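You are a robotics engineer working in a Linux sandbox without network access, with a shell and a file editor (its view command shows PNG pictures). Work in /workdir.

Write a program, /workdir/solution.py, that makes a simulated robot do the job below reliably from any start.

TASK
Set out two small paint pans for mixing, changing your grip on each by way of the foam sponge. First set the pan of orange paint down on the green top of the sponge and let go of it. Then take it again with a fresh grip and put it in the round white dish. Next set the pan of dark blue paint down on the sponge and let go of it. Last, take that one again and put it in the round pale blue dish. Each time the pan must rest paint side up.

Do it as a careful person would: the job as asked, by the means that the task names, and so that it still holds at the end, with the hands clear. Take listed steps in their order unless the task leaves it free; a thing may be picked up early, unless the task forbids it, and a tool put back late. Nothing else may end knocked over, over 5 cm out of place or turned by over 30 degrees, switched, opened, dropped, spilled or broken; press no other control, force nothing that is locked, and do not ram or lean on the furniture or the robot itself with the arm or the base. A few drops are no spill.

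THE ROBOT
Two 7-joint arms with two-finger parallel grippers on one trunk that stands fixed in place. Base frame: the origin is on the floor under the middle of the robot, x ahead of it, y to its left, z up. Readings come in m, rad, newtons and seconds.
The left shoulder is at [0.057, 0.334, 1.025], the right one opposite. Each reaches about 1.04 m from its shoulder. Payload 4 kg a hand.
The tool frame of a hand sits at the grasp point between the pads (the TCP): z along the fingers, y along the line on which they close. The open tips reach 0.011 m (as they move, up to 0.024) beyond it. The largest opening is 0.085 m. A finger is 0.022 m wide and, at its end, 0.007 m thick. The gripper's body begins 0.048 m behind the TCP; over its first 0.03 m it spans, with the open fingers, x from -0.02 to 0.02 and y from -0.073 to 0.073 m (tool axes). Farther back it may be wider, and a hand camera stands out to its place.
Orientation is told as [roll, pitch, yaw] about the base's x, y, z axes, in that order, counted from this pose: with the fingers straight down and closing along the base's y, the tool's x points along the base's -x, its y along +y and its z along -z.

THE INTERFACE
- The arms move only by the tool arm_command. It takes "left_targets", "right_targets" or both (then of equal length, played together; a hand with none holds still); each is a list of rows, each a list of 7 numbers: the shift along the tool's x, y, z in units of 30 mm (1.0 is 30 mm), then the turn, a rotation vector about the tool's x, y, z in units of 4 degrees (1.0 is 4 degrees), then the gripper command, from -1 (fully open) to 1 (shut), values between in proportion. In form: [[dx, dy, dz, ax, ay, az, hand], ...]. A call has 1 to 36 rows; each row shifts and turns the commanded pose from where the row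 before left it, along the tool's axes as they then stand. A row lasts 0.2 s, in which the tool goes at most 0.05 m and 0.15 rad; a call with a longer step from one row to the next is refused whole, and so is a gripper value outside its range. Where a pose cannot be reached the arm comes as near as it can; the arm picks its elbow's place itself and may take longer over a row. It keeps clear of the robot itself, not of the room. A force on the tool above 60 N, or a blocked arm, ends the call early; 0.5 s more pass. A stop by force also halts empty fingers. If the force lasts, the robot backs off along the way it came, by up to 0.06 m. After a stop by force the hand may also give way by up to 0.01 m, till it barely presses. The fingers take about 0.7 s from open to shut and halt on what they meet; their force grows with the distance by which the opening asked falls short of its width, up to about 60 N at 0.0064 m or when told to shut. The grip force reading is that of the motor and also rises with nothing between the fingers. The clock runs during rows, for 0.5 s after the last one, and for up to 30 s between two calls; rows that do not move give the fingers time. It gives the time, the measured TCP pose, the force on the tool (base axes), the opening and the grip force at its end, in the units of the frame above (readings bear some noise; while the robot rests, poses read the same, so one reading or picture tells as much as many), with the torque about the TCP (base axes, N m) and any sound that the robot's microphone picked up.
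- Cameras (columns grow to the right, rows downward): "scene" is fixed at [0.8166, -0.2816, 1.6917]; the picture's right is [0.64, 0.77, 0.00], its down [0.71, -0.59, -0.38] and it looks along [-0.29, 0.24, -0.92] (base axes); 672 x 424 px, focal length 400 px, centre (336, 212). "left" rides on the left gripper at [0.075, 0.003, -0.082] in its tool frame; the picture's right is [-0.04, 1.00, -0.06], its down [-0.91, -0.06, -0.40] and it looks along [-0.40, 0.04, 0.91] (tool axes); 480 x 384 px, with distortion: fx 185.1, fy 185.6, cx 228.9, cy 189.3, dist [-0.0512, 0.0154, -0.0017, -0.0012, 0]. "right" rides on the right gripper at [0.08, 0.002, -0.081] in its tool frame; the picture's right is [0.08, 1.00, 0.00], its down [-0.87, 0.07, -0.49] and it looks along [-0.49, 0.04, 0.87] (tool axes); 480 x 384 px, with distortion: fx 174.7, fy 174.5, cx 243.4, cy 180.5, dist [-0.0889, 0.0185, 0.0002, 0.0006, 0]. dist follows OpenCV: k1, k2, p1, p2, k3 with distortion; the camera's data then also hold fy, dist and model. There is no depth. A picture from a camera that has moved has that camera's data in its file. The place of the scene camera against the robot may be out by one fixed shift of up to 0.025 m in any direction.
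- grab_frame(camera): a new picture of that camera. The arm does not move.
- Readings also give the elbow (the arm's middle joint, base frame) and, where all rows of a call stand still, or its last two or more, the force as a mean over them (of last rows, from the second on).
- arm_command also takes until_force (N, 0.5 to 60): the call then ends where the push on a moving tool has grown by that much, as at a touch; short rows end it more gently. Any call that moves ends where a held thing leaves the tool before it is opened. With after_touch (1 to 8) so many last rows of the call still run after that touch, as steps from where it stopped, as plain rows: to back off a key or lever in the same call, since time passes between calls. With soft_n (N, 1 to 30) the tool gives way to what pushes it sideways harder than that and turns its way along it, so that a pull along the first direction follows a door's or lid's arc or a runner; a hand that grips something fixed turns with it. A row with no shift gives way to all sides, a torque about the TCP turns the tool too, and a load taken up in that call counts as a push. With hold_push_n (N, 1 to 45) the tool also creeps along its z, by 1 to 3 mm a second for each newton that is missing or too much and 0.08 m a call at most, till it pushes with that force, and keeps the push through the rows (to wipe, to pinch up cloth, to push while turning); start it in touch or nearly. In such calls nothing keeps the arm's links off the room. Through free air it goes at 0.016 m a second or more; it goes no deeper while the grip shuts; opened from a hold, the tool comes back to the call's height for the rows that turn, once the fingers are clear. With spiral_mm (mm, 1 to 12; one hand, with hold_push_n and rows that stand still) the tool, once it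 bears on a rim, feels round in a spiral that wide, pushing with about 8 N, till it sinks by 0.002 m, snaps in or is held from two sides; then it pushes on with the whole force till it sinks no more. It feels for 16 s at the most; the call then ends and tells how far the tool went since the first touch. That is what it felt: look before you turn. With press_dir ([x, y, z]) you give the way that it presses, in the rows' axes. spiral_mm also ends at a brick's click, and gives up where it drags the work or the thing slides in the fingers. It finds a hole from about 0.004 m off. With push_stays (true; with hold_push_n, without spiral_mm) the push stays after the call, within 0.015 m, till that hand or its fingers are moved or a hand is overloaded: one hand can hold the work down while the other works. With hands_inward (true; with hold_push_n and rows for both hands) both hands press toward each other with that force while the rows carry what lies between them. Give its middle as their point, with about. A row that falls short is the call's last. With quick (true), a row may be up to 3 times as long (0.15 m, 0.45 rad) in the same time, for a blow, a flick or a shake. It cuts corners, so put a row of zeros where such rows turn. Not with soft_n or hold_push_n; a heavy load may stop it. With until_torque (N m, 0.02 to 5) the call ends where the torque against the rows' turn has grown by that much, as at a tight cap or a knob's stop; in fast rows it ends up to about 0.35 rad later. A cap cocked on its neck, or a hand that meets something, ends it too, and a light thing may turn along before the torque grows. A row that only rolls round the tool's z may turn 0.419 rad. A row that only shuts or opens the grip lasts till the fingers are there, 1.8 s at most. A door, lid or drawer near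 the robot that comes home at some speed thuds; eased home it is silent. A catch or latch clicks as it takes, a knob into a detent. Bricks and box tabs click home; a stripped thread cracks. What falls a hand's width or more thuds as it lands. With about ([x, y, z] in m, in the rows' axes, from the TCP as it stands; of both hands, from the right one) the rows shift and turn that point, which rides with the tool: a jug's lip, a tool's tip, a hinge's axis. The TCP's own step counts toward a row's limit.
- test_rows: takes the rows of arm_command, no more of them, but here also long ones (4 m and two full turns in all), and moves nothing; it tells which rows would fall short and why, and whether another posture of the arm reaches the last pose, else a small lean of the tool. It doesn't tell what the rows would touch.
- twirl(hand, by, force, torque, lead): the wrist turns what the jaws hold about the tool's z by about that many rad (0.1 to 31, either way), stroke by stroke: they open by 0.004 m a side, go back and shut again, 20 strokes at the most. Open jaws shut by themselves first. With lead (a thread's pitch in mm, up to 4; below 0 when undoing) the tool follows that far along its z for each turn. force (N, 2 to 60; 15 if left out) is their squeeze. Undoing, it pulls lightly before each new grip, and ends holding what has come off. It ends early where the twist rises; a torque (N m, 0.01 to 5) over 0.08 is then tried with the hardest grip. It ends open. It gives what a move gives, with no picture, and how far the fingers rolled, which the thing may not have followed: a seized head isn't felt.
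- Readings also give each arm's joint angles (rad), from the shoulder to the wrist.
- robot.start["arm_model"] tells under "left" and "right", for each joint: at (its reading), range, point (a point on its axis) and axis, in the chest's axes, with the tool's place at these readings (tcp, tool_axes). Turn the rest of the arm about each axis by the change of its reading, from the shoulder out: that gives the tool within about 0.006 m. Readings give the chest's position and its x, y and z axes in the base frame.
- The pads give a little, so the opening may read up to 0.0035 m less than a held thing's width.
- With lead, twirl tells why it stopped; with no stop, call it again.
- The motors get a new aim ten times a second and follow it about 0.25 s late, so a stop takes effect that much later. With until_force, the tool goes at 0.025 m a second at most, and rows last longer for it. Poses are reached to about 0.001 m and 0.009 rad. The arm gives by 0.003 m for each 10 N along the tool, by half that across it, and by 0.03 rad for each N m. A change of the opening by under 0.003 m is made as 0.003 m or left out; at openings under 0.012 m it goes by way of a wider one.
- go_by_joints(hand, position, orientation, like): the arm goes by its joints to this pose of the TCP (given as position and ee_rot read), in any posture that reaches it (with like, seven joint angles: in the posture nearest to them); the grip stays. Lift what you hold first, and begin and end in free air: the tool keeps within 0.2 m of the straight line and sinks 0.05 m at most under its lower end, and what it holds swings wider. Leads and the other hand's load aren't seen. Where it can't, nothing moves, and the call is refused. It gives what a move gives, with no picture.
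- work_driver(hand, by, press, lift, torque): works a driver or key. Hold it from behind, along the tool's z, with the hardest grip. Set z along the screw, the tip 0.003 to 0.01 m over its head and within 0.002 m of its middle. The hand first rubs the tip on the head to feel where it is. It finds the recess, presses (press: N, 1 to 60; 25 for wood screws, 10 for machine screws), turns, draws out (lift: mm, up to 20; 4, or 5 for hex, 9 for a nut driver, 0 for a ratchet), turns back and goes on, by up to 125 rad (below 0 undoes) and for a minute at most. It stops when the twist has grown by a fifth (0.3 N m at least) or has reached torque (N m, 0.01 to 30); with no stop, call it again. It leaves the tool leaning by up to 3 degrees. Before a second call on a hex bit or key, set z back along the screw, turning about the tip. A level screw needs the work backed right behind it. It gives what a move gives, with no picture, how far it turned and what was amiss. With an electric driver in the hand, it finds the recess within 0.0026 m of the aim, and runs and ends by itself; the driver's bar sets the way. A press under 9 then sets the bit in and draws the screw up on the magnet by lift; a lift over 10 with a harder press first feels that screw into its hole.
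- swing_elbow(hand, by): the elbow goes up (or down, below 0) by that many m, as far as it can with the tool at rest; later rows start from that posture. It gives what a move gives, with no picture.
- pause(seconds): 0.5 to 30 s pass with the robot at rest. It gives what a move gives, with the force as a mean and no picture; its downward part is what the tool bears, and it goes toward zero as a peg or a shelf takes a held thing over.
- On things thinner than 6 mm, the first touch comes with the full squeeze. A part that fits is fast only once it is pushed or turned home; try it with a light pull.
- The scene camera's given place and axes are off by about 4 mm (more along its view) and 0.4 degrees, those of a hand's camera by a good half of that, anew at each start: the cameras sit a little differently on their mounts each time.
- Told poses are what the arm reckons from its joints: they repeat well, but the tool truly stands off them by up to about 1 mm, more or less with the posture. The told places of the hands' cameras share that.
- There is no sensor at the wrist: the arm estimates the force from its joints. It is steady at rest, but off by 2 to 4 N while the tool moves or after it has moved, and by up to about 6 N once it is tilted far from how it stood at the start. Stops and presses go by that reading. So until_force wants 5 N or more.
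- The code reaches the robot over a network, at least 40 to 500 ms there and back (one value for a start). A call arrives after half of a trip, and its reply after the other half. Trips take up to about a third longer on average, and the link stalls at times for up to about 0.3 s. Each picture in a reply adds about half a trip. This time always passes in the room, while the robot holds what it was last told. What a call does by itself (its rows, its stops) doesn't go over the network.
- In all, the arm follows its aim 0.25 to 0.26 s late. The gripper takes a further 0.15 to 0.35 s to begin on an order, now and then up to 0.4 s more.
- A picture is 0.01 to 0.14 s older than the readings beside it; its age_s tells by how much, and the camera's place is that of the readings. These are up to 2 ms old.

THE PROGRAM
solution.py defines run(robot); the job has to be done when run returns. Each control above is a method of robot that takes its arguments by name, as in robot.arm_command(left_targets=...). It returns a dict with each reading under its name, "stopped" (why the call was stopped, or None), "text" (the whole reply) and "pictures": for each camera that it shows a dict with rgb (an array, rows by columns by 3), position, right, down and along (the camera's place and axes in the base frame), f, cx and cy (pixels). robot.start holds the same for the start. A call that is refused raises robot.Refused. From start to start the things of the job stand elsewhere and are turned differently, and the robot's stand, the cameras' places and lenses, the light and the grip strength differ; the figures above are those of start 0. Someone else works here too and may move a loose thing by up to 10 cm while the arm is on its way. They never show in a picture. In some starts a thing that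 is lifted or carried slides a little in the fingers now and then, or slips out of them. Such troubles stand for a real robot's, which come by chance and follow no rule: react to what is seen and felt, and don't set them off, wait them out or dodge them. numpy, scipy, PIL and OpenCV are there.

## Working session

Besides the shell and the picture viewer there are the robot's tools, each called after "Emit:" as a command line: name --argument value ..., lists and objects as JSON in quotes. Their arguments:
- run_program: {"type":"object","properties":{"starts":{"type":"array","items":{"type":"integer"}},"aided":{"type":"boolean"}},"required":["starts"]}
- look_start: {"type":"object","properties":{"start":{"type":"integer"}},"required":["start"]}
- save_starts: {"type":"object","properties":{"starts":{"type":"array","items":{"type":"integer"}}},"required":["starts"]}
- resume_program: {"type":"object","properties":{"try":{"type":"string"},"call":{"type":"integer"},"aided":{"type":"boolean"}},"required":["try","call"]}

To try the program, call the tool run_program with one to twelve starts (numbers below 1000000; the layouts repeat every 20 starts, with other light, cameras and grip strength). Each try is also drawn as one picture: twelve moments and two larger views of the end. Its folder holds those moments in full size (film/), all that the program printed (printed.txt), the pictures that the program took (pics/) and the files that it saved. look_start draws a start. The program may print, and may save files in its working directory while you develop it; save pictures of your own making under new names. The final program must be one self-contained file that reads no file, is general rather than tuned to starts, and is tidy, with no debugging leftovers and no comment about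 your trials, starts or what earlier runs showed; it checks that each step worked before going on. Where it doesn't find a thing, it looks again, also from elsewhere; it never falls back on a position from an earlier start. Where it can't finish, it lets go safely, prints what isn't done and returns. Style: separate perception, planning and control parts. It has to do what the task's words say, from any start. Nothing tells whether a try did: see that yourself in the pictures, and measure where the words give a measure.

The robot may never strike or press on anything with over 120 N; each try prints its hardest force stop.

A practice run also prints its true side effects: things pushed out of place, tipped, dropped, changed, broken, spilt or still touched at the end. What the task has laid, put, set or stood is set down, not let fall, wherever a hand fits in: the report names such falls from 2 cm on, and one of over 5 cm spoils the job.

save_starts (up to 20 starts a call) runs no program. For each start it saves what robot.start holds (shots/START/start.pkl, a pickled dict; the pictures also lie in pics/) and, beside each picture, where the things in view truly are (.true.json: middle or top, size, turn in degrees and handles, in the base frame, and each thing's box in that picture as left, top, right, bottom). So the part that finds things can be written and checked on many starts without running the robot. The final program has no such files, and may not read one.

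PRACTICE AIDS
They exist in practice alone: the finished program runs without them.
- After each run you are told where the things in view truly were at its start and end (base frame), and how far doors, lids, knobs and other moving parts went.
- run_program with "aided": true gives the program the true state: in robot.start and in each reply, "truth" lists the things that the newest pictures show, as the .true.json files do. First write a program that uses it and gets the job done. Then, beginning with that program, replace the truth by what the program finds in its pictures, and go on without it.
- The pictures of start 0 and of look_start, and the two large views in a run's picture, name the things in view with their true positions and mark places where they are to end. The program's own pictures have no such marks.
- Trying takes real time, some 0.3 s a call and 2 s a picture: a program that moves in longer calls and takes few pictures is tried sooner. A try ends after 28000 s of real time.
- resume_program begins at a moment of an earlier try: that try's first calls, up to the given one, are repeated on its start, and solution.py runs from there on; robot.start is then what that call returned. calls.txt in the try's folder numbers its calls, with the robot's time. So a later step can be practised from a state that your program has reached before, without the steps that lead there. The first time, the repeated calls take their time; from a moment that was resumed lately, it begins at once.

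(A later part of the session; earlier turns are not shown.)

View /tmp/m0.png

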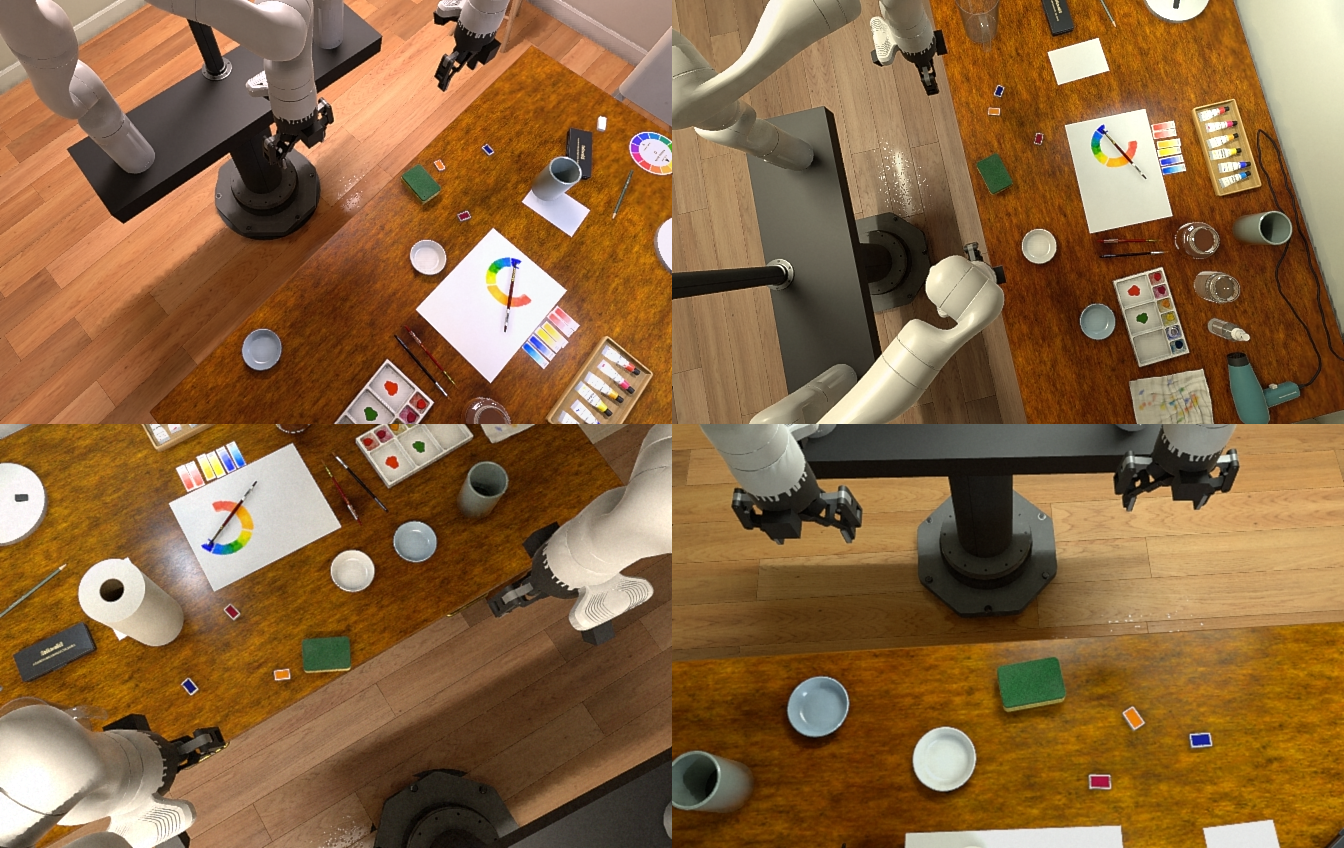

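View /tmp/m4.png

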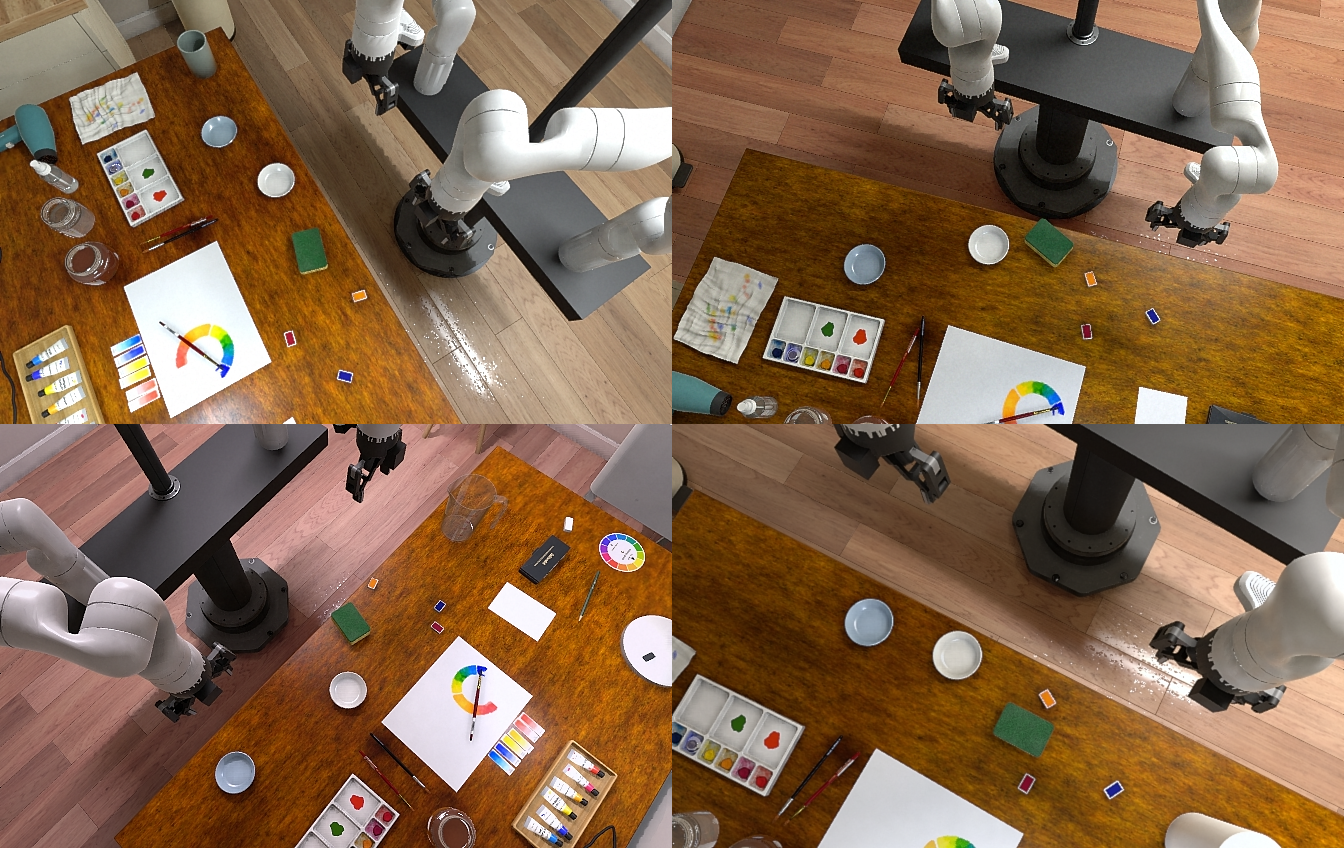

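View /tmp/m8.png

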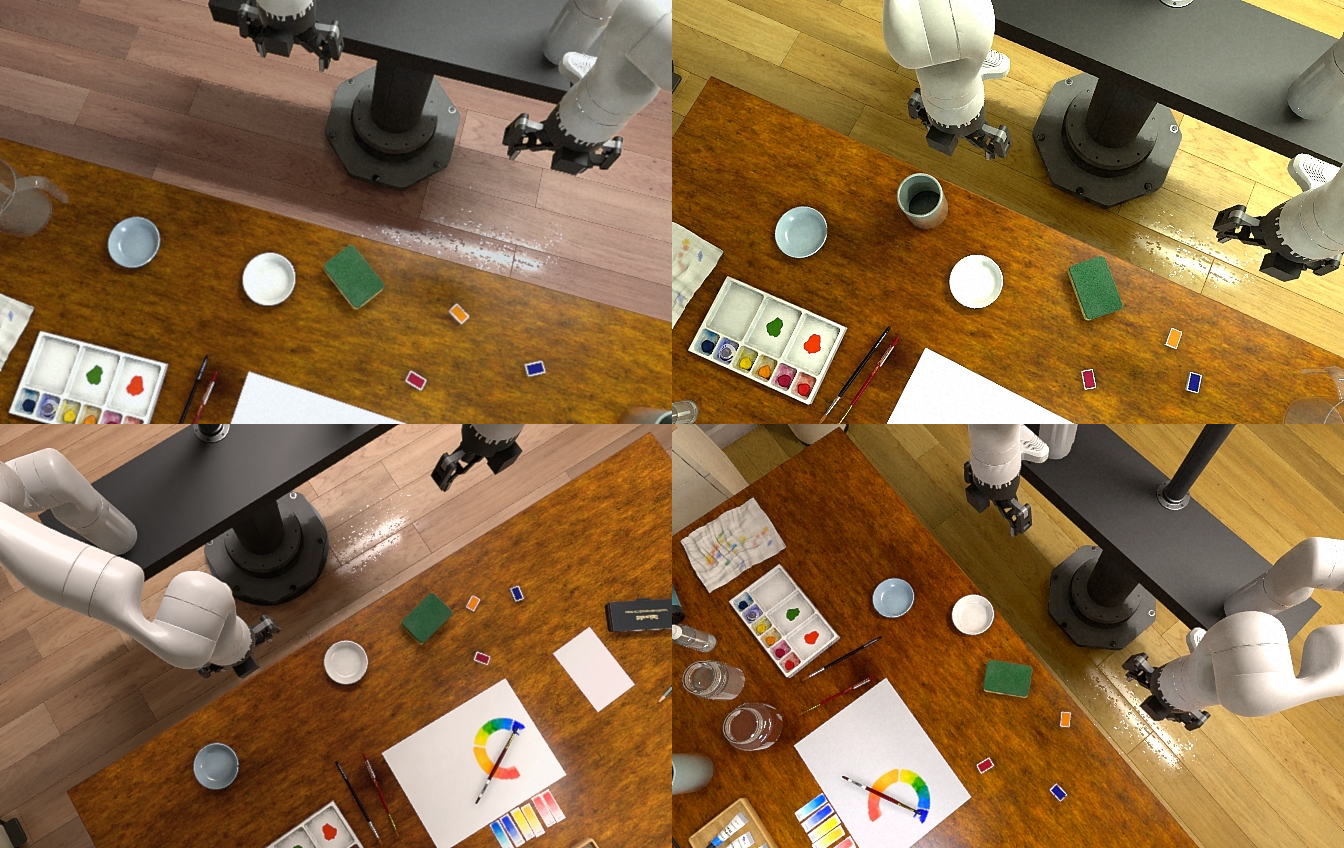

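View /tmp/m12.png

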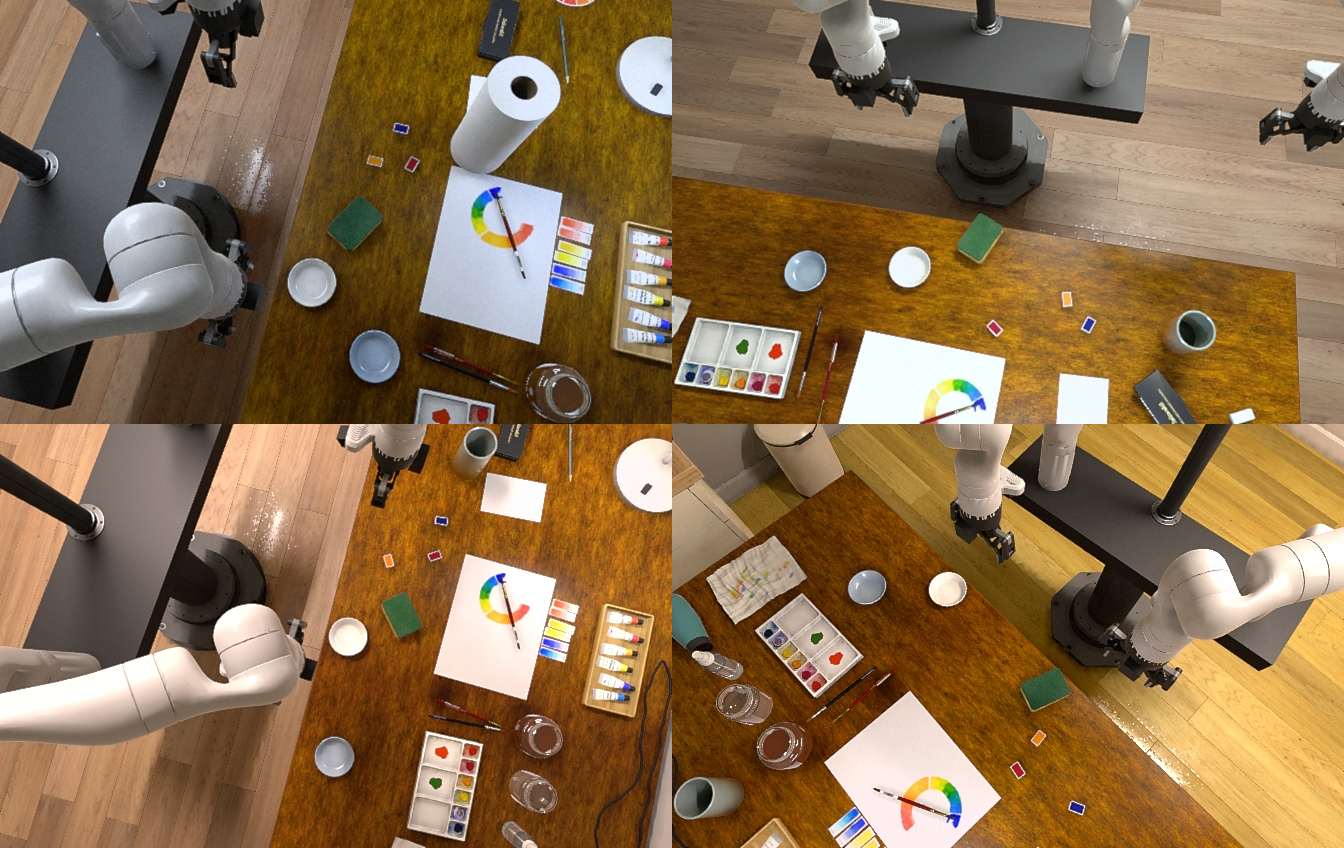

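View /tmp/m16.png

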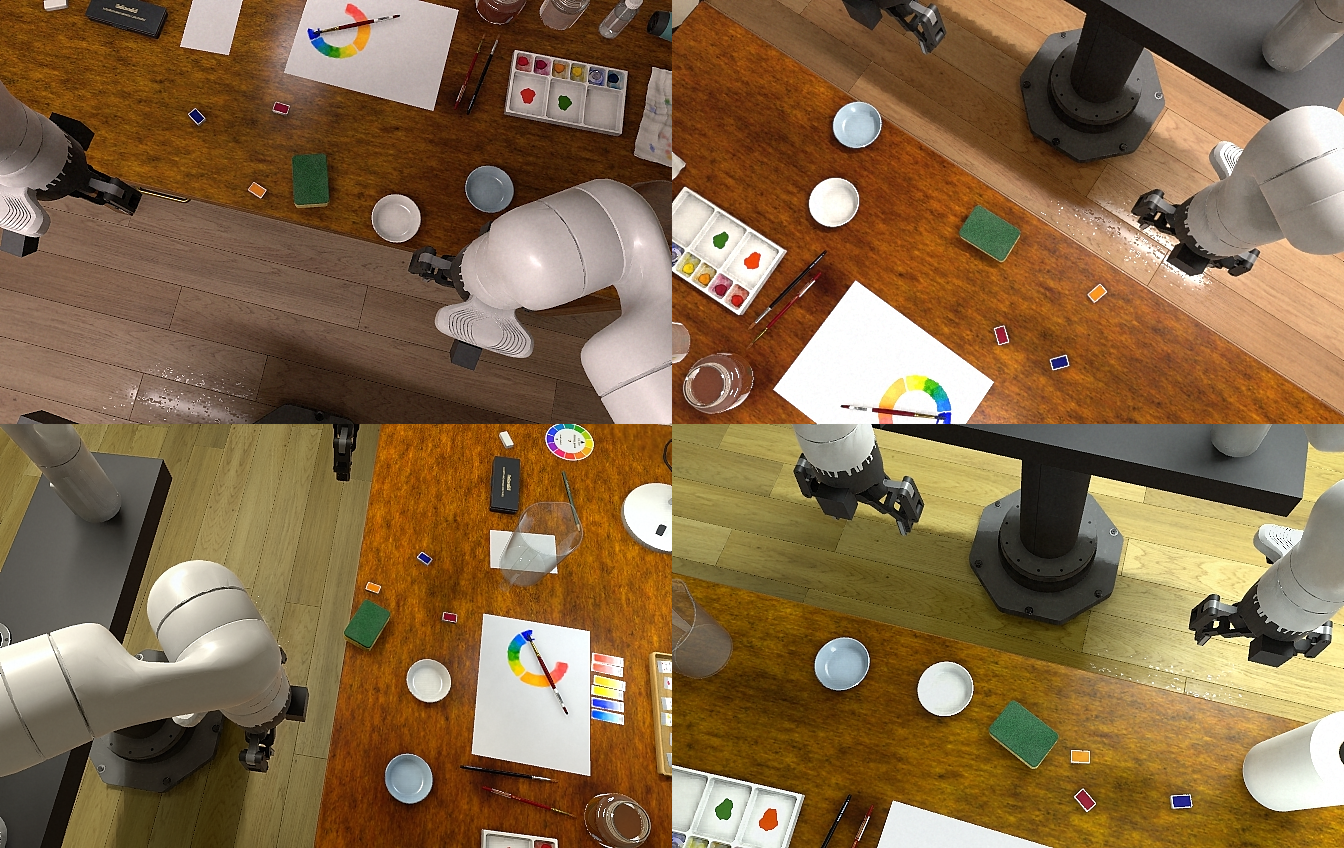

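Emit:
save_starts --starts '[20,21,22,23,24,25,26,27,28,29,30,31,32,33,34,35,36,37,38,39]'

```text
shots/20: start.pkl, pics/000_scene.true.json, pics/000_right.true.json, pics/000_left.true.json
shots/21: start.pkl, pics/000_scene.true.json, pics/000_right.true.json, pics/000_left.true.json
shots/22: start.pkl, pics/000_scene.true.json, pics/000_right.true.json, pics/000_left.true.json
shots/23: start.pkl, pics/000_scene.true.json, pics/000_right.true.json, pics/000_left.true.json
shots/24: start.pkl, pics/000_scene.true.json, pics/000_right.true.json, pics/000_left.true.json
shots/25: start.pkl, pics/000_scene.true.json, pics/000_right.true.json, pics/000_left.true.json
shots/26: start.pkl, pics/000_scene.true.json, pics/000_right.true.json, pics/000_left.true.json
shots/27: start.pkl, pics/000_scene.true.json, pics/000_right.true.json, pics/000_left.true.json
shots/28: start.pkl, pics/000_scene.true.json, pics/000_right.true.json, pics/000_left.true.json
shots/29: start.pkl, pics/000_scene.true.json, pics/000_right.true.json, pics/000_left.true.json
shots/30: start.pkl, pics/000_scene.true.json, pics/000_right.true.json, pics/000_left.true.json
shots/31: start.pkl, pics/000_scene.true.json, pics/000_right.true.json, pics/000_left.true.json
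shots/32: start.pkl, pics/000_scene.true.json, pics/000_right.true.json, pics/000_left.true.json
shots/33: start.pkl, pics/000_scene.true.json, pics/000_right.true.json, pics/000_left.true.json
shots/34: start.pkl, pics/000_scene.true.json, pics/000_right.true.json, pics/000_left.true.json
shots/35: start.pkl, pics/000_scene.true.json, pics/000_right.true.json, pics/000_left.true.json
shots/36: start.pkl, pics/000_scene.true.json, pics/000_right.true.json, pics/000_left.true.json
shots/37: start.pkl, pics/000_scene.true.json, pics/000_right.true.json, pics/000_left.true.json
shots/38: start.pkl, pics/000_scene.true.json, pics/000_right.true.json, pics/000_left.true.json
shots/39: start.pkl, pics/000_scene.true.json, pics/000_right.true.json, pics/000_left.true.json
```

```bash
cd /workdir; cat > common.py <<'E'
import json,pickle,numpy as np,cv2
def load(i): return pickle.load(open(f'/workdir/shots/{i}/start.pkl','rb'))
def truth(i):
    T={}
    for c in ['scene','left','right']:
        for t in json.load(open(f'/workdir/shots/{i}/pics/000_{c}.true.json'))['things']:
            T.setdefault((t['name'],tuple(t['centre'])),t)
    return list(T.values())
E
python3 - <<'E'
import sys; sys.path.insert(0,'/workdir')
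from common import *
for i in [0,20,1,21,9,29,13,33]:
    s=load(i); print(i,s['left_position'],s['pictures']['scene']['position'],s['pictures']['scene']['f'])
    print('   ',[(t['name'][:8],t['centre'],t.get('yaw'),t.get('tilt')) for t in sorted(truth(i),key=lambda t:t['name']) if 'drawer' not in t['name'] and 'paper' not in t['name']])
for i in range(0,40,3):
    s=load(i)
    for h in ['left','right']:
        p=s['pictures'][h]; print(i,h,np.round(p['position']-s[h+'_position'],3),p['along'],p['f'],p['rgb'].shape,end=' | ')
    print()
E
```

```text
0 [0.5151, 0.3283, 0.9775] [ 0.8166 -0.2816  1.6917] 399.6
    [('brush po', [0.817, 0.447, 0.773], -5.0, 0), ('gamboge ', [0.591, 0.28, 0.725], 75.0, 0), ('mixing d', [0.752, 0.071, 0.732], -150.0, 0), ('mixing d', [0.665, -0.361, 0.732], 39.0, 0), ('permanen', [0.734, 0.222, 0.725], -19.0, 0), ('sponge', [0.6, 0.196, 0.737], None, None), ('ultramar', [0.642, 0.416, 0.725], -96.0, 0)]
20 [0.523, 0.3218, 0.9697] [ 0.7081 -0.2275  1.7307] 377.4
    [('brush po', [0.817, 0.447, 0.773], -5.0, 0), ('gamboge ', [0.591, 0.28, 0.725], 75.0, 0), ('mixing d', [0.752, 0.071, 0.732], -150.0, 0), ('mixing d', [0.665, -0.361, 0.732], 39.0, 0), ('permanen', [0.734, 0.222, 0.725], -19.0, 0), ('sponge', [0.6, 0.196, 0.737], None, None), ('ultramar', [0.642, 0.416, 0.725], -96.0, 0)]
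1 [0.5194, 0.3503, 1.0079] [ 0.5886 -0.086   1.8396] 371.7
    [('gamboge ', [0.653, 0.305, 0.79], -108.0, 0), ('measurin', [0.676, 0.55, 0.86], -91.0, 0), ('mixing d', [0.683, -0.097, 0.797], 173.0, 0), ('mixing d', [0.786, -0.327, 0.797], -86.0, 0), ('permanen', [0.757, 0.198, 0.79], -27.0, 0), ('sponge', [0.612, 0.126, 0.802], None, None), ('ultramar', [0.681, 0.361, 0.79], -34.0, 0)]
21 [0.5277, 0.263, 1.004] [ 0.4141 -0.1238  1.8155] 575.8
    [('gamboge ', [0.653, 0.305, 0.79], -108.0, 0), ('measurin', [0.676, 0.55, 0.86], -91.0, 0), ('mixing d', [0.683, -0.097, 0.797], 173.0, 0), ('mixing d', [0.786, -0.327, 0.797], -86.0, 0), ('permanen', [0.757, 0.198, 0.79], -27.0, 0), ('sponge', [0.612, 0.126, 0.802], None, None), ('ultramar', [0.681, 0.361, 0.79], -34.0, 0)]
9 [0.4885, 0.2394, 1.0299] [ 0.7635 -0.0131  1.8181] 582.5
    [('black pa', [0.888, -0.227, 0.777], -10.0, 30), ('brush po', [0.585, -0.248, 0.823], -14.0, 0), ('gamboge ', [0.613, 0.242, 0.778], -88.0, 0), ('measurin', [0.639, 0.503, 0.846], -144.0, 0), ('mixing d', [0.668, -0.108, 0.785], 75.0, 0), ('mixing d', [0.72, -0.427, 0.785], -44.0, 0), ('permanen', [0.737, 0.136, 0.778], -56.0, 0), ('small pa', [0.894, -0.203, 0.777], -8.0, 1), ('sponge', [0.592, 0.084, 0.79], None, None), ('ultramar', [0.667, 0.3, 0.778], 99.0, 0)]
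29 [0.4825, 0.2507, 1.0613] [ 0.3644 -0.2639  1.8046] 474.3
    [('brush po', [0.585, -0.248, 0.823], -14.0, 0), ('gamboge ', [0.613, 0.242, 0.778], -88.0, 0), ('measurin', [0.639, 0.503, 0.846], -144.0, 0), ('mixing d', [0.668, -0.108, 0.785], 75.0, 0), ('mixing d', [0.72, -0.427, 0.785], -44.0, 0), ('permanen', [0.737, 0.136, 0.778], -56.0, 0), ('sponge', [0.592, 0.084, 0.79], None, None), ('ultramar', [0.667, 0.3, 0.778], 99.0, 0)]
13 [0.3516, 0.7009, 0.9961] [0.9002 0.2271 1.8818] 493.4
    [('brush po', [0.735, 0.573, 0.828], 142.0, 0), ('gamboge ', [0.697, 0.322, 0.778], -76.0, 0), ('mixing d', [0.686, -0.037, 0.786], -6.0, 0), ('mixing d', [0.733, -0.267, 0.786], -14.0, 0), ('sponge', [0.593, 0.106, 0.79], None, None), ('ultramar', [0.745, 0.375, 0.778], -112.0, 0)]
33 [0.5464, 0.3075, 0.9851] [ 0.5908 -0.1693  1.7826] 398.2
    [('black pa', [0.89, -0.211, 0.778], 2.0, 30), ('brush po', [0.735, 0.573, 0.828], 142.0, 0), ('gamboge ', [0.697, 0.322, 0.778], -76.0, 0), ('mixing d', [0.686, -0.037, 0.786], -6.0, 0), ('mixing d', [0.733, -0.267, 0.786], -14.0, 0), ('permanen', [0.786, 0.174, 0.778], -37.0, 0), ('sponge', [0.593, 0.106, 0.79], None, None), ('ultramar', [0.745, 0.375, 0.778], -112.0, 0)]
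0 left [-0.075  0.002  0.081] [ 0.4016  0.0443 -0.9147] 185.1 (384, 480, 3) | 0 right [-0.08   0.002  0.081] [ 0.4848  0.0402 -0.8737] 174.7 (384, 480, 3) | 
3 left [-0.082 -0.002  0.083] [ 0.4403 -0.0284 -0.8974] 163.3 (384, 480, 3) | 3 right [-0.075 -0.003  0.082] [ 0.4194  0.0112 -0.9078] 165.7 (384, 480, 3) | 
6 left [-0.079 -0.007  0.085] [ 0.4826 -0.0668 -0.8734] 191.6 (384, 480, 3) | 6 right [-0.077  0.004  0.086] [ 0.3999 -0.0309 -0.916 ] 163.4 (384, 480, 3) | 
9 left [-0.076  0.003  0.083] [ 0.4048 -0.0633 -0.9122] 167.6 (384, 480, 3) | 9 right [-0.08  -0.001  0.08 ] [ 0.4231  0.0685 -0.9035] 181.1 (384, 480, 3) | 
12 left [-0.08  -0.006  0.082] [ 0.4282  0.0646 -0.9014] 188.4 (384, 480, 3) | 12 right [-0.076  0.003  0.086] [ 0.401   0.0582 -0.9142] 179.9 (384, 480, 3) | 
15 left [-0.077 -0.006  0.082] [ 0.437   0.0598 -0.8974] 176.6 (384, 480, 3) | 15 right [-0.078  0.003  0.082] [ 0.4148  0.0329 -0.9093] 223.3 (384, 480, 3) | 
18 left [-0.078  0.002  0.083] [ 0.3699 -0.0079 -0.929 ] 166.0 (384, 480, 3) | 18 right [-0.081  0.004  0.08 ] [ 0.4395  0.0483 -0.8969] 223.2 (384, 480, 3) | 
21 left [-0.073  0.004  0.079] [ 0.4962  0.0129 -0.8681] 171.3 (384, 480, 3) | 21 right [-0.081 -0.003  0.083] [ 0.3665 -0.0339 -0.9298] 235.5 (384, 480, 3) | 
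24 left [-0.079 -0.004  0.084] [ 0.4206  0.056  -0.9054] 175.3 (384, 480, 3) | 24 right [-0.083 -0.003  0.084] [ 0.3735 -0.0113 -0.9276] 162.8 (384, 480, 3) | 
27 left [-0.078  0.005  0.084] [ 4.353e-01 -7.000e-04 -9.003e-01] 196.1 (384, 480, 3) | 27 right [-0.082  0.003  0.086] [ 0.4808  0.0587 -0.8748] 161.4 (384, 480, 3) | 
30 left [-0.08  -0.004  0.082] [ 0.4073  0.0588 -0.9114] 180.2 (384, 480, 3) | 30 right [-0.084  0.001  0.086] [ 4.884e-01 -5.000e-04 -8.726e-01] 174.8 (384, 480, 3) | 
33 left [-0.076 -0.005  0.08 ] [ 0.4194 -0.0086 -0.9078] 158.7 (384, 480, 3) | 33 right [-0.086 -0.001  0.086] [ 0.4159 -0.0024 -0.9094] 168.3 (384, 480, 3) | 
36 left [-0.08  -0.     0.085] [ 0.4011 -0.0302 -0.9155] 181.2 (384, 480, 3) | 36 right [-0.081  0.001  0.085] [ 0.471  -0.0153 -0.882 ] 171.7 (384, 480, 3) | 
39 left [-0.077  0.001  0.086] [ 0.4563  0.0065 -0.8899] 177.5 (384, 480, 3) | 39 right [-0.081  0.     0.084] [ 0.3645  0.0324 -0.9307] 186.5 (384, 480, 3) | 
```

```bash
cd /workdir; python3 - <<'E'
from common import *
rows=[]
for i in [1,19,16]:
    s=load(i); rows.append(np.vstack([s['pictures'][h]['rgb'] for h in ['left','right']]))
cv2.imwrite('/tmp/a.png',np.hstack(rows)[...,::-1])
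E
```

```text
(no output)
```

View /tmp/a.png

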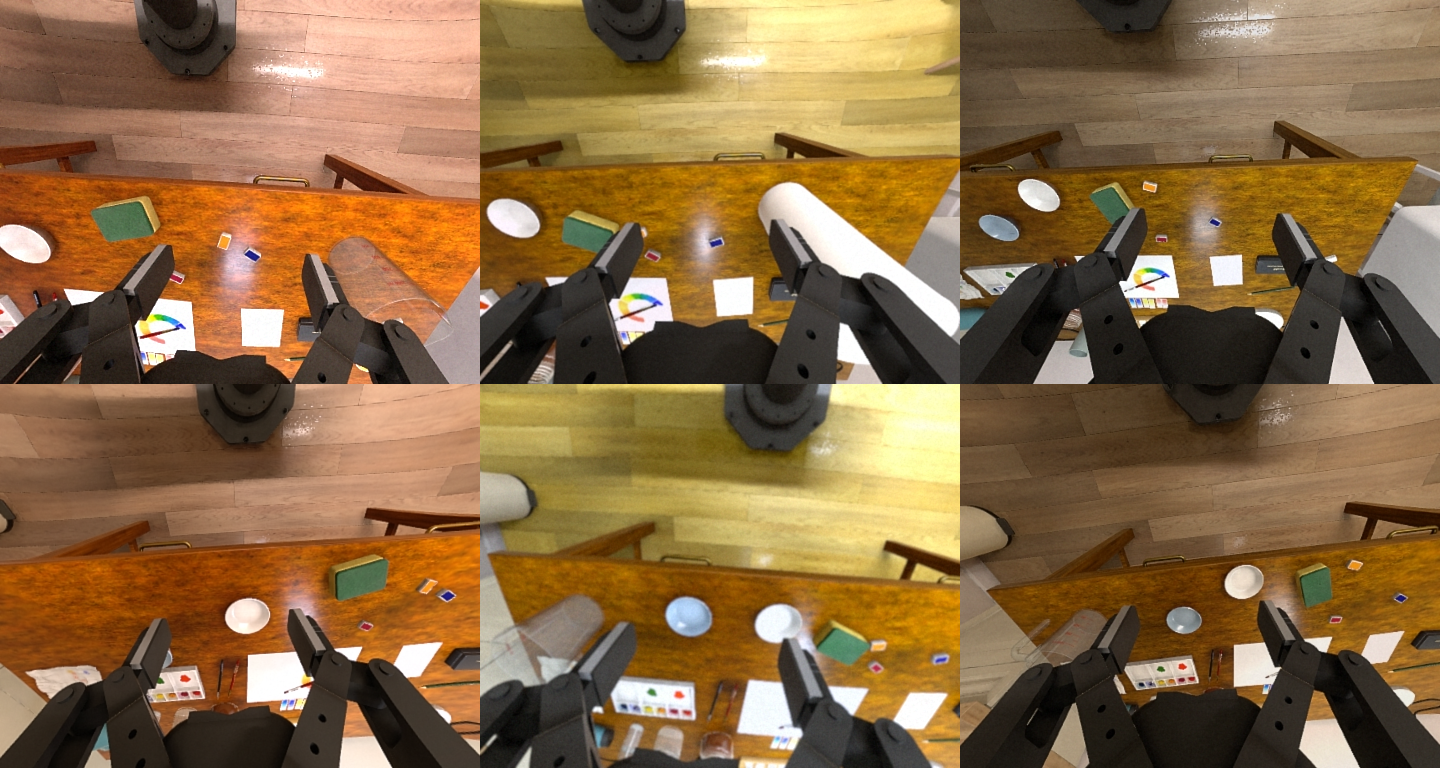

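```bash
cd /workdir; cat > solution.py <<'E'
import numpy as np, pickle
from scipy.spatial.transform import Rotation as Rot
R0=np.diag([-1.,1,-1])
def tip(w): return 0.011+np.sqrt(.0575**2-(w/2-.0055)**2)-.044
def RY(y): return Rot.from_euler('z',y).as_matrix()@R0
class B:
    def __init__(s,r):
        s.r=r; s.st=r.start; s.log=[('start',r.start)]; s.w={'left':.085,'right':.085}; s.T={}
        s.upd()
    def upd(s):
        for t in s.st.get('truth',[]) if isinstance(s.st.get('truth'),list) else s.st.get('truth',{}).get('things',[]):
            n=t['name']
            if n=='mixing dish':
                s.T.setdefault('dishes',[]); d=s.T['dishes']
                for k,o in enumerate(d):
                    if np.linalg.norm(np.subtract(o['centre'],t['centre']))<.08: d[k]=t;break
                else: d.append(t)
            s.T[n]=t
    def pose(s,h): return np.array(s.st[h+'_position']), Rot.from_euler('xyz',s.st[h+'_ee_rot']).as_matrix()@R0
    def move(s,tag,h,p=None,yaw=None,w=None,step=.04,still=0,**kw):
        p0,Ra=s.pose(h); p=p0 if p is None else np.array(p,float); Rb=Ra if yaw is None else RY(yaw)
        if w is not None: s.w[h]=w
        g=1-2*s.w[h]/.085
        rv=Rot.from_matrix(Ra.T@Rb).as_rotvec()
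        n=int(max(1,np.ceil(np.linalg.norm(p-p0)/step),np.ceil(np.linalg.norm(rv)/.14)))
        rows=[];R=Ra
        for k in range(n):
            rows.append([*(R.T@(p-p0)/n/.03),*(np.degrees(rv/n)/4),g]); R=R@Rot.from_rotvec(rv/n).as_matrix()
        rows+=[[0,0,0,0,0,0,g]]*still
        s.st=s.r.arm_command(**{h+'_targets':[[float(x) for x in r] for r in rows]},**kw); s.upd()
        s.log.append((tag+' '+h,s.st))
        st=s.st
        print(tag,h,'t',st['t'],'err mm',np.round(1000*(s.pose(h)[0]-p),1),'pos',st[h+'_position'],'rot',st[h+'_ee_rot'],'F',st[h+'_ft_force'],'w',st[h+'_gripper_width'],'gf',st[h+'_grip_force'],st['stopped'],list(st['pictures']))
def wrap(a): return (a+np.pi/2)%np.pi-np.pi/2
def run(robot):
    b=B(robot)
    print(type(robot.start['truth']), [a for a in dir(robot) if not a.startswith('_')])
    try: job(b)
    finally: pickle.dump(b.log,open('log.pkl','wb'))
def job(b):
    zt=b.T['gamboge pan']['foot_top_z'][0]
    b.move('survey','left',[.66,.28,zt+.30],0); print(b.st['text']); print(b.st.keys())
    b.move('survey','right',[.66,-.2,zt+.30],0)
    for k,name in enumerate(['gamboge pan','ultramarine pan']):
        for hh in [.2,.12,.07,.03]:
            t=b.T[name]; c=t['centre']; yaw=wrap(np.radians(t['yaw']+90))
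            b.move('hover','left',[c[0],c[1],zt+.022+hh],yaw,.045)
        b.move('low','left',[c[0],c[1],zt+.022+.008],yaw,step=.015)
        b.move('touch','left',[c[0],c[1],zt+.022-.008],yaw,step=.001,until_force=6); print(b.st['text'])
        p=b.pose('left')[0]
        b.move('up','left',[c[0],c[1],zt+.0244+.0015],yaw)
        b.move('grip','left',w=t['size'][0]-.003); print(b.T[name])
        b.move('lift','left',[c[0],c[1],zt+.026+.05],yaw,step=.02); print(b.T[name])
        s=b.T['sponge']; sc=s['centre']
        b.move('carry','left',[sc[0],sc[1],zt+.026+.05],0,step=.03); print(b.T[name])
        s=b.T['sponge']; sc=s['centre']; print(s)
        b.move('lower','left',[sc[0],sc[1],s['top_z']+.026+.004],0,step=.01); print(b.T[name])
        b.move('press','left',[sc[0],sc[1],s['top_z']+.026-(.005 if k==0 else .001)],0,step=.001,until_force=6); print(b.T[name],b.T['sponge'])
        b.move('open','left',w=.04); print(b.T[name])
        for hh in [.03,.08,.2]: b.move('rise','left',[sc[0],sc[1],s['top_z']+.026+hh],0)
        print(b.T[name],b.T['sponge'])
        b.move('park','left',[.55,sc[1]+.28,zt+.30],0)
        for hh in [.2,.12,.07,.03]:
            t=b.T[name]; c=t['centre']; yaw=wrap(np.radians(t['yaw']+90)); zs=t['foot_top_z'][0]
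            b.move('hover','right',[c[0],c[1],zs+.022+hh],yaw,.045)
        b.move('low','right',[c[0],c[1],zs+.0244+.0015],yaw,step=.015)
        b.move('grip','right',w=t['size'][0]-.003); print(b.T[name])
        b.move('lift','right',[c[0],c[1],zt+.026+.05],yaw,step=.02); print(b.T[name])
        b.move('lift','right',[c[0],c[1],zt+.026+.12],yaw,step=.02); print(b.T[name])
        for hh in [.12,.08,.045]:
            d=sorted(b.T['dishes'],key=lambda d:-d['centre'][1])[k]['centre']
            b.move('carry','right',[d[0],d[1],zt+.026+hh],0,step=.03); print(b.T[name])
        b.move('lower','right',[d[0],d[1],zt+.026+.010],0,step=.015); print(b.T[name])
        b.move('press','right',[d[0],d[1],zt+.026-.003],0,step=.001,until_force=6); print(b.T[name])
        b.move('open','right',w=.03); print(b.T[name])
        for hh in [.03,.08,.28]: b.move('rise','right',[d[0],d[1],zt+.026+hh],0)
        print(b.T[name])
        b.move('park','right',[.55,sc[1]-.3,zt+.30],0)
E
```

```text
(no output)
```

Emit:
run_program --starts '[0]' --aided true

```text
start 0: the program crashed; ended at 52 s after 32 calls; force stops 0; side effects: none; picture: runs/003_start0/film.png
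truly, at the start (base frame, m): gamboge pan middle [0.591, 0.28, 0.725], turned 75.0 degrees; sponge middle [0.6, 0.196, 0.737]; mixing dish middle [0.752, 0.071, 0.732], turned -150.0 degrees; ultramarine pan middle [0.642, 0.416, 0.725], turned -96.0 degrees; mixing dish middle [0.665, -0.361, 0.732], turned 39.0 degrees; permanent rose pan middle [0.734, 0.222, 0.725], turned -19.0 degrees; brush pot middle [0.817, 0.447, 0.773], turned -5.0 degrees; brush drawer middle [0.706, 0.428, 0.633], slid to 0.0 (shut 0.0, open 0.317); test paper middle [0.867, 0.429, 0.721], its own corners [[0.789, 0.466, 0.721], [0.803, 0.371, 0.721], [0.946, 0.392, 0.721], [0.932, 0.487, 0.721]], 100% lying open
truly, at the end (base frame, m): gamboge pan middle [0.598, 0.195, 0.756], turned 89.0 degrees; sponge middle [0.6, 0.196, 0.737]; mixing dish middle [0.752, 0.071, 0.732], turned -150.0 degrees; ultramarine pan middle [0.642, 0.416, 0.725], turned -96.0 degrees; mixing dish middle [0.665, -0.361, 0.732], turned 39.0 degrees; permanent rose pan middle [0.734, 0.222, 0.725], turned -19.0 degrees; colour wheel sheet middle [0.923, 0.119, 0.721], its own corners [[0.803, 0.258, 0.721], [0.823, -0.034, 0.721], [1.042, -0.02, 0.721], [1.023, 0.273, 0.721]], 100% lying open; round paintbrush middle [0.949, 0.151, 0.725], turned 123.0 degrees; brush drawer middle [0.706, 0.428, 0.633], slid to 0.0 (shut 0.0, open 0.317); brush pot middle [0.817, 0.447, 0.773], turned -5.0 degrees; small paintbrush middle [0.912, -0.082, 0.724], turned -1.0 degrees; test paper middle [0.867, 0.429, 0.721], its own corners [[0.789, 0.466, 0.721], [0.803, 0.371, 0.721], [0.946, 0.392, 0.721], [0.932, 0.487, 0.721]], 100% lying open; black paintbrush middle [0.914, -0.113, 0.725], turned 0.0 degrees;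 paint tin lid middle [0.809, 0.592, 0.74], turned to -0.0 degrees (shut 0.0, open 180.0); paint tin middle [0.809, 0.593, 0.728], turned -55.0 degrees; paint drawer middle [0.766, -0.204, 0.633], slid to 0.0 (shut 0.0, open 0.317)
truly, parts that move: brush drawer slides from 0 (shut) to 317 (open) mm: 0 at the start, 0 to 0 on the way, 0 at the end; paint tin lid turns from 0 (shut) to 180 (open) degrees: -0 at the start, -0 to -0 on the way, -0 at the end; paint drawer slides from 0 (shut) to 317 (open) mm: 0 at the start, 0 to 0 on the way, 0 at the end
 89.0, 'tilt': 0, 'foot_top_z': [0.752, 0.761]}
lift right t 46.1 err mm [ -3.  -23.9 -29.7] pos [0.595, 0.1711, 0.8373] rot [0.017, -0.019, -0.016] F [0.9, -1.6, 1.4] w 0.0151 gf 0.0 None []
{'name': 'gamboge pan', 'centre': [0.598, 0.195, 0.756], 'size': [0.018, 0.029, 0.009], 'yaw': 89.0, 'tilt': 0, 'foot_top_z': [0.752, 0.761]}
carry right t 47.6 err mm [-149.8   93.5  -29. ] pos [0.6022, 0.1645, 0.838] rot [0.019, -0.023, -0.015] F [0.8, -0.4, 1.6] w 0.0151 gf 0.1 None []
{'name': 'gamboge pan', 'centre': [0.598, 0.195, 0.756], 'size': [0.018, 0.029, 0.009], 'yaw': 89.0, 'tilt': 0, 'foot_top_z': [0.752, 0.761]}
carry right t 48.9 err mm [-142.8   87.3   10.6] pos [0.6092, 0.1583, 0.8376] rot [0.023, -0.022, -0.014] F [-0.8, -0.4, 1.2] w 0.0151 gf 0.0 None []
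{'name': 'gamboge pan', 'centre': [0.598, 0.195, 0.756], 'size': [0.018, 0.029, 0.009], 'yaw': 89.0, 'tilt': 0, 'foot_top_z': [0.752, 0.761]}
carry right t 50.3 err mm [-134.8   81.2   42.3] pos [0.6172, 0.1522, 0.8343] rot [0.027, -0.026, -0.014] F [0.7, -1.9, 1.2] w 0.0151 gf 0.0 None []
{'name': 'gamboge pan', 'centre': [0.598, 0.195, 0.756], 'size': [0.018, 0.029, 0.009], 'yaw': 89.0, 'tilt': 0, 'foot_top_z': [0.752, 0.761]}
lower right t 52.3 err mm [-125.4   73.7   70.4] pos [0.6266, 0.1447, 0.8274] rot [0.028, -0.029, -0.014] F [-0.9, -1.4, 0.6] w 0.0151 gf 0.1 None []
{'name': 'gamboge pan', 'centre': [0.598, 0.195, 0.756], 'size': [0.018, 0.029, 0.009], 'yaw': 89.0, 'tilt': 0, 'foot_top_z': [0.752, 0.761]}
Traceback (most recent call last):
  File "solution.py", line 38, in run
    try: job(b)
         ~~~^^^
  File "solution.py", line 74, in job
    b.move('press','right',[d[0],d[1],zt+.026-.003],0,step=.001,until_force=6); print(b.T[name])
    ~~~~~~^^^^^^^^^^^^^^^^^^^^^^^^^^^^^^^^^^^^^^^^^^^^^^^^^^^^^^^^^^^^^^^^^^^^
  File "solution.py", line 30, in move
    s.st=s.r.arm_command(**{h+'_targets':[[float(x) for x in r] for r in rows]},**kw); s.upd()
         ~~~~~~~~~~~~~~~^^^^^^^^^^^^^^^^^^^^^^^^^^^^^^^^^^^^^^^^^^^^^^^^^^^^^^^^^^^^^
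Refused: the rows must be a list of 1 to 36 entries
```

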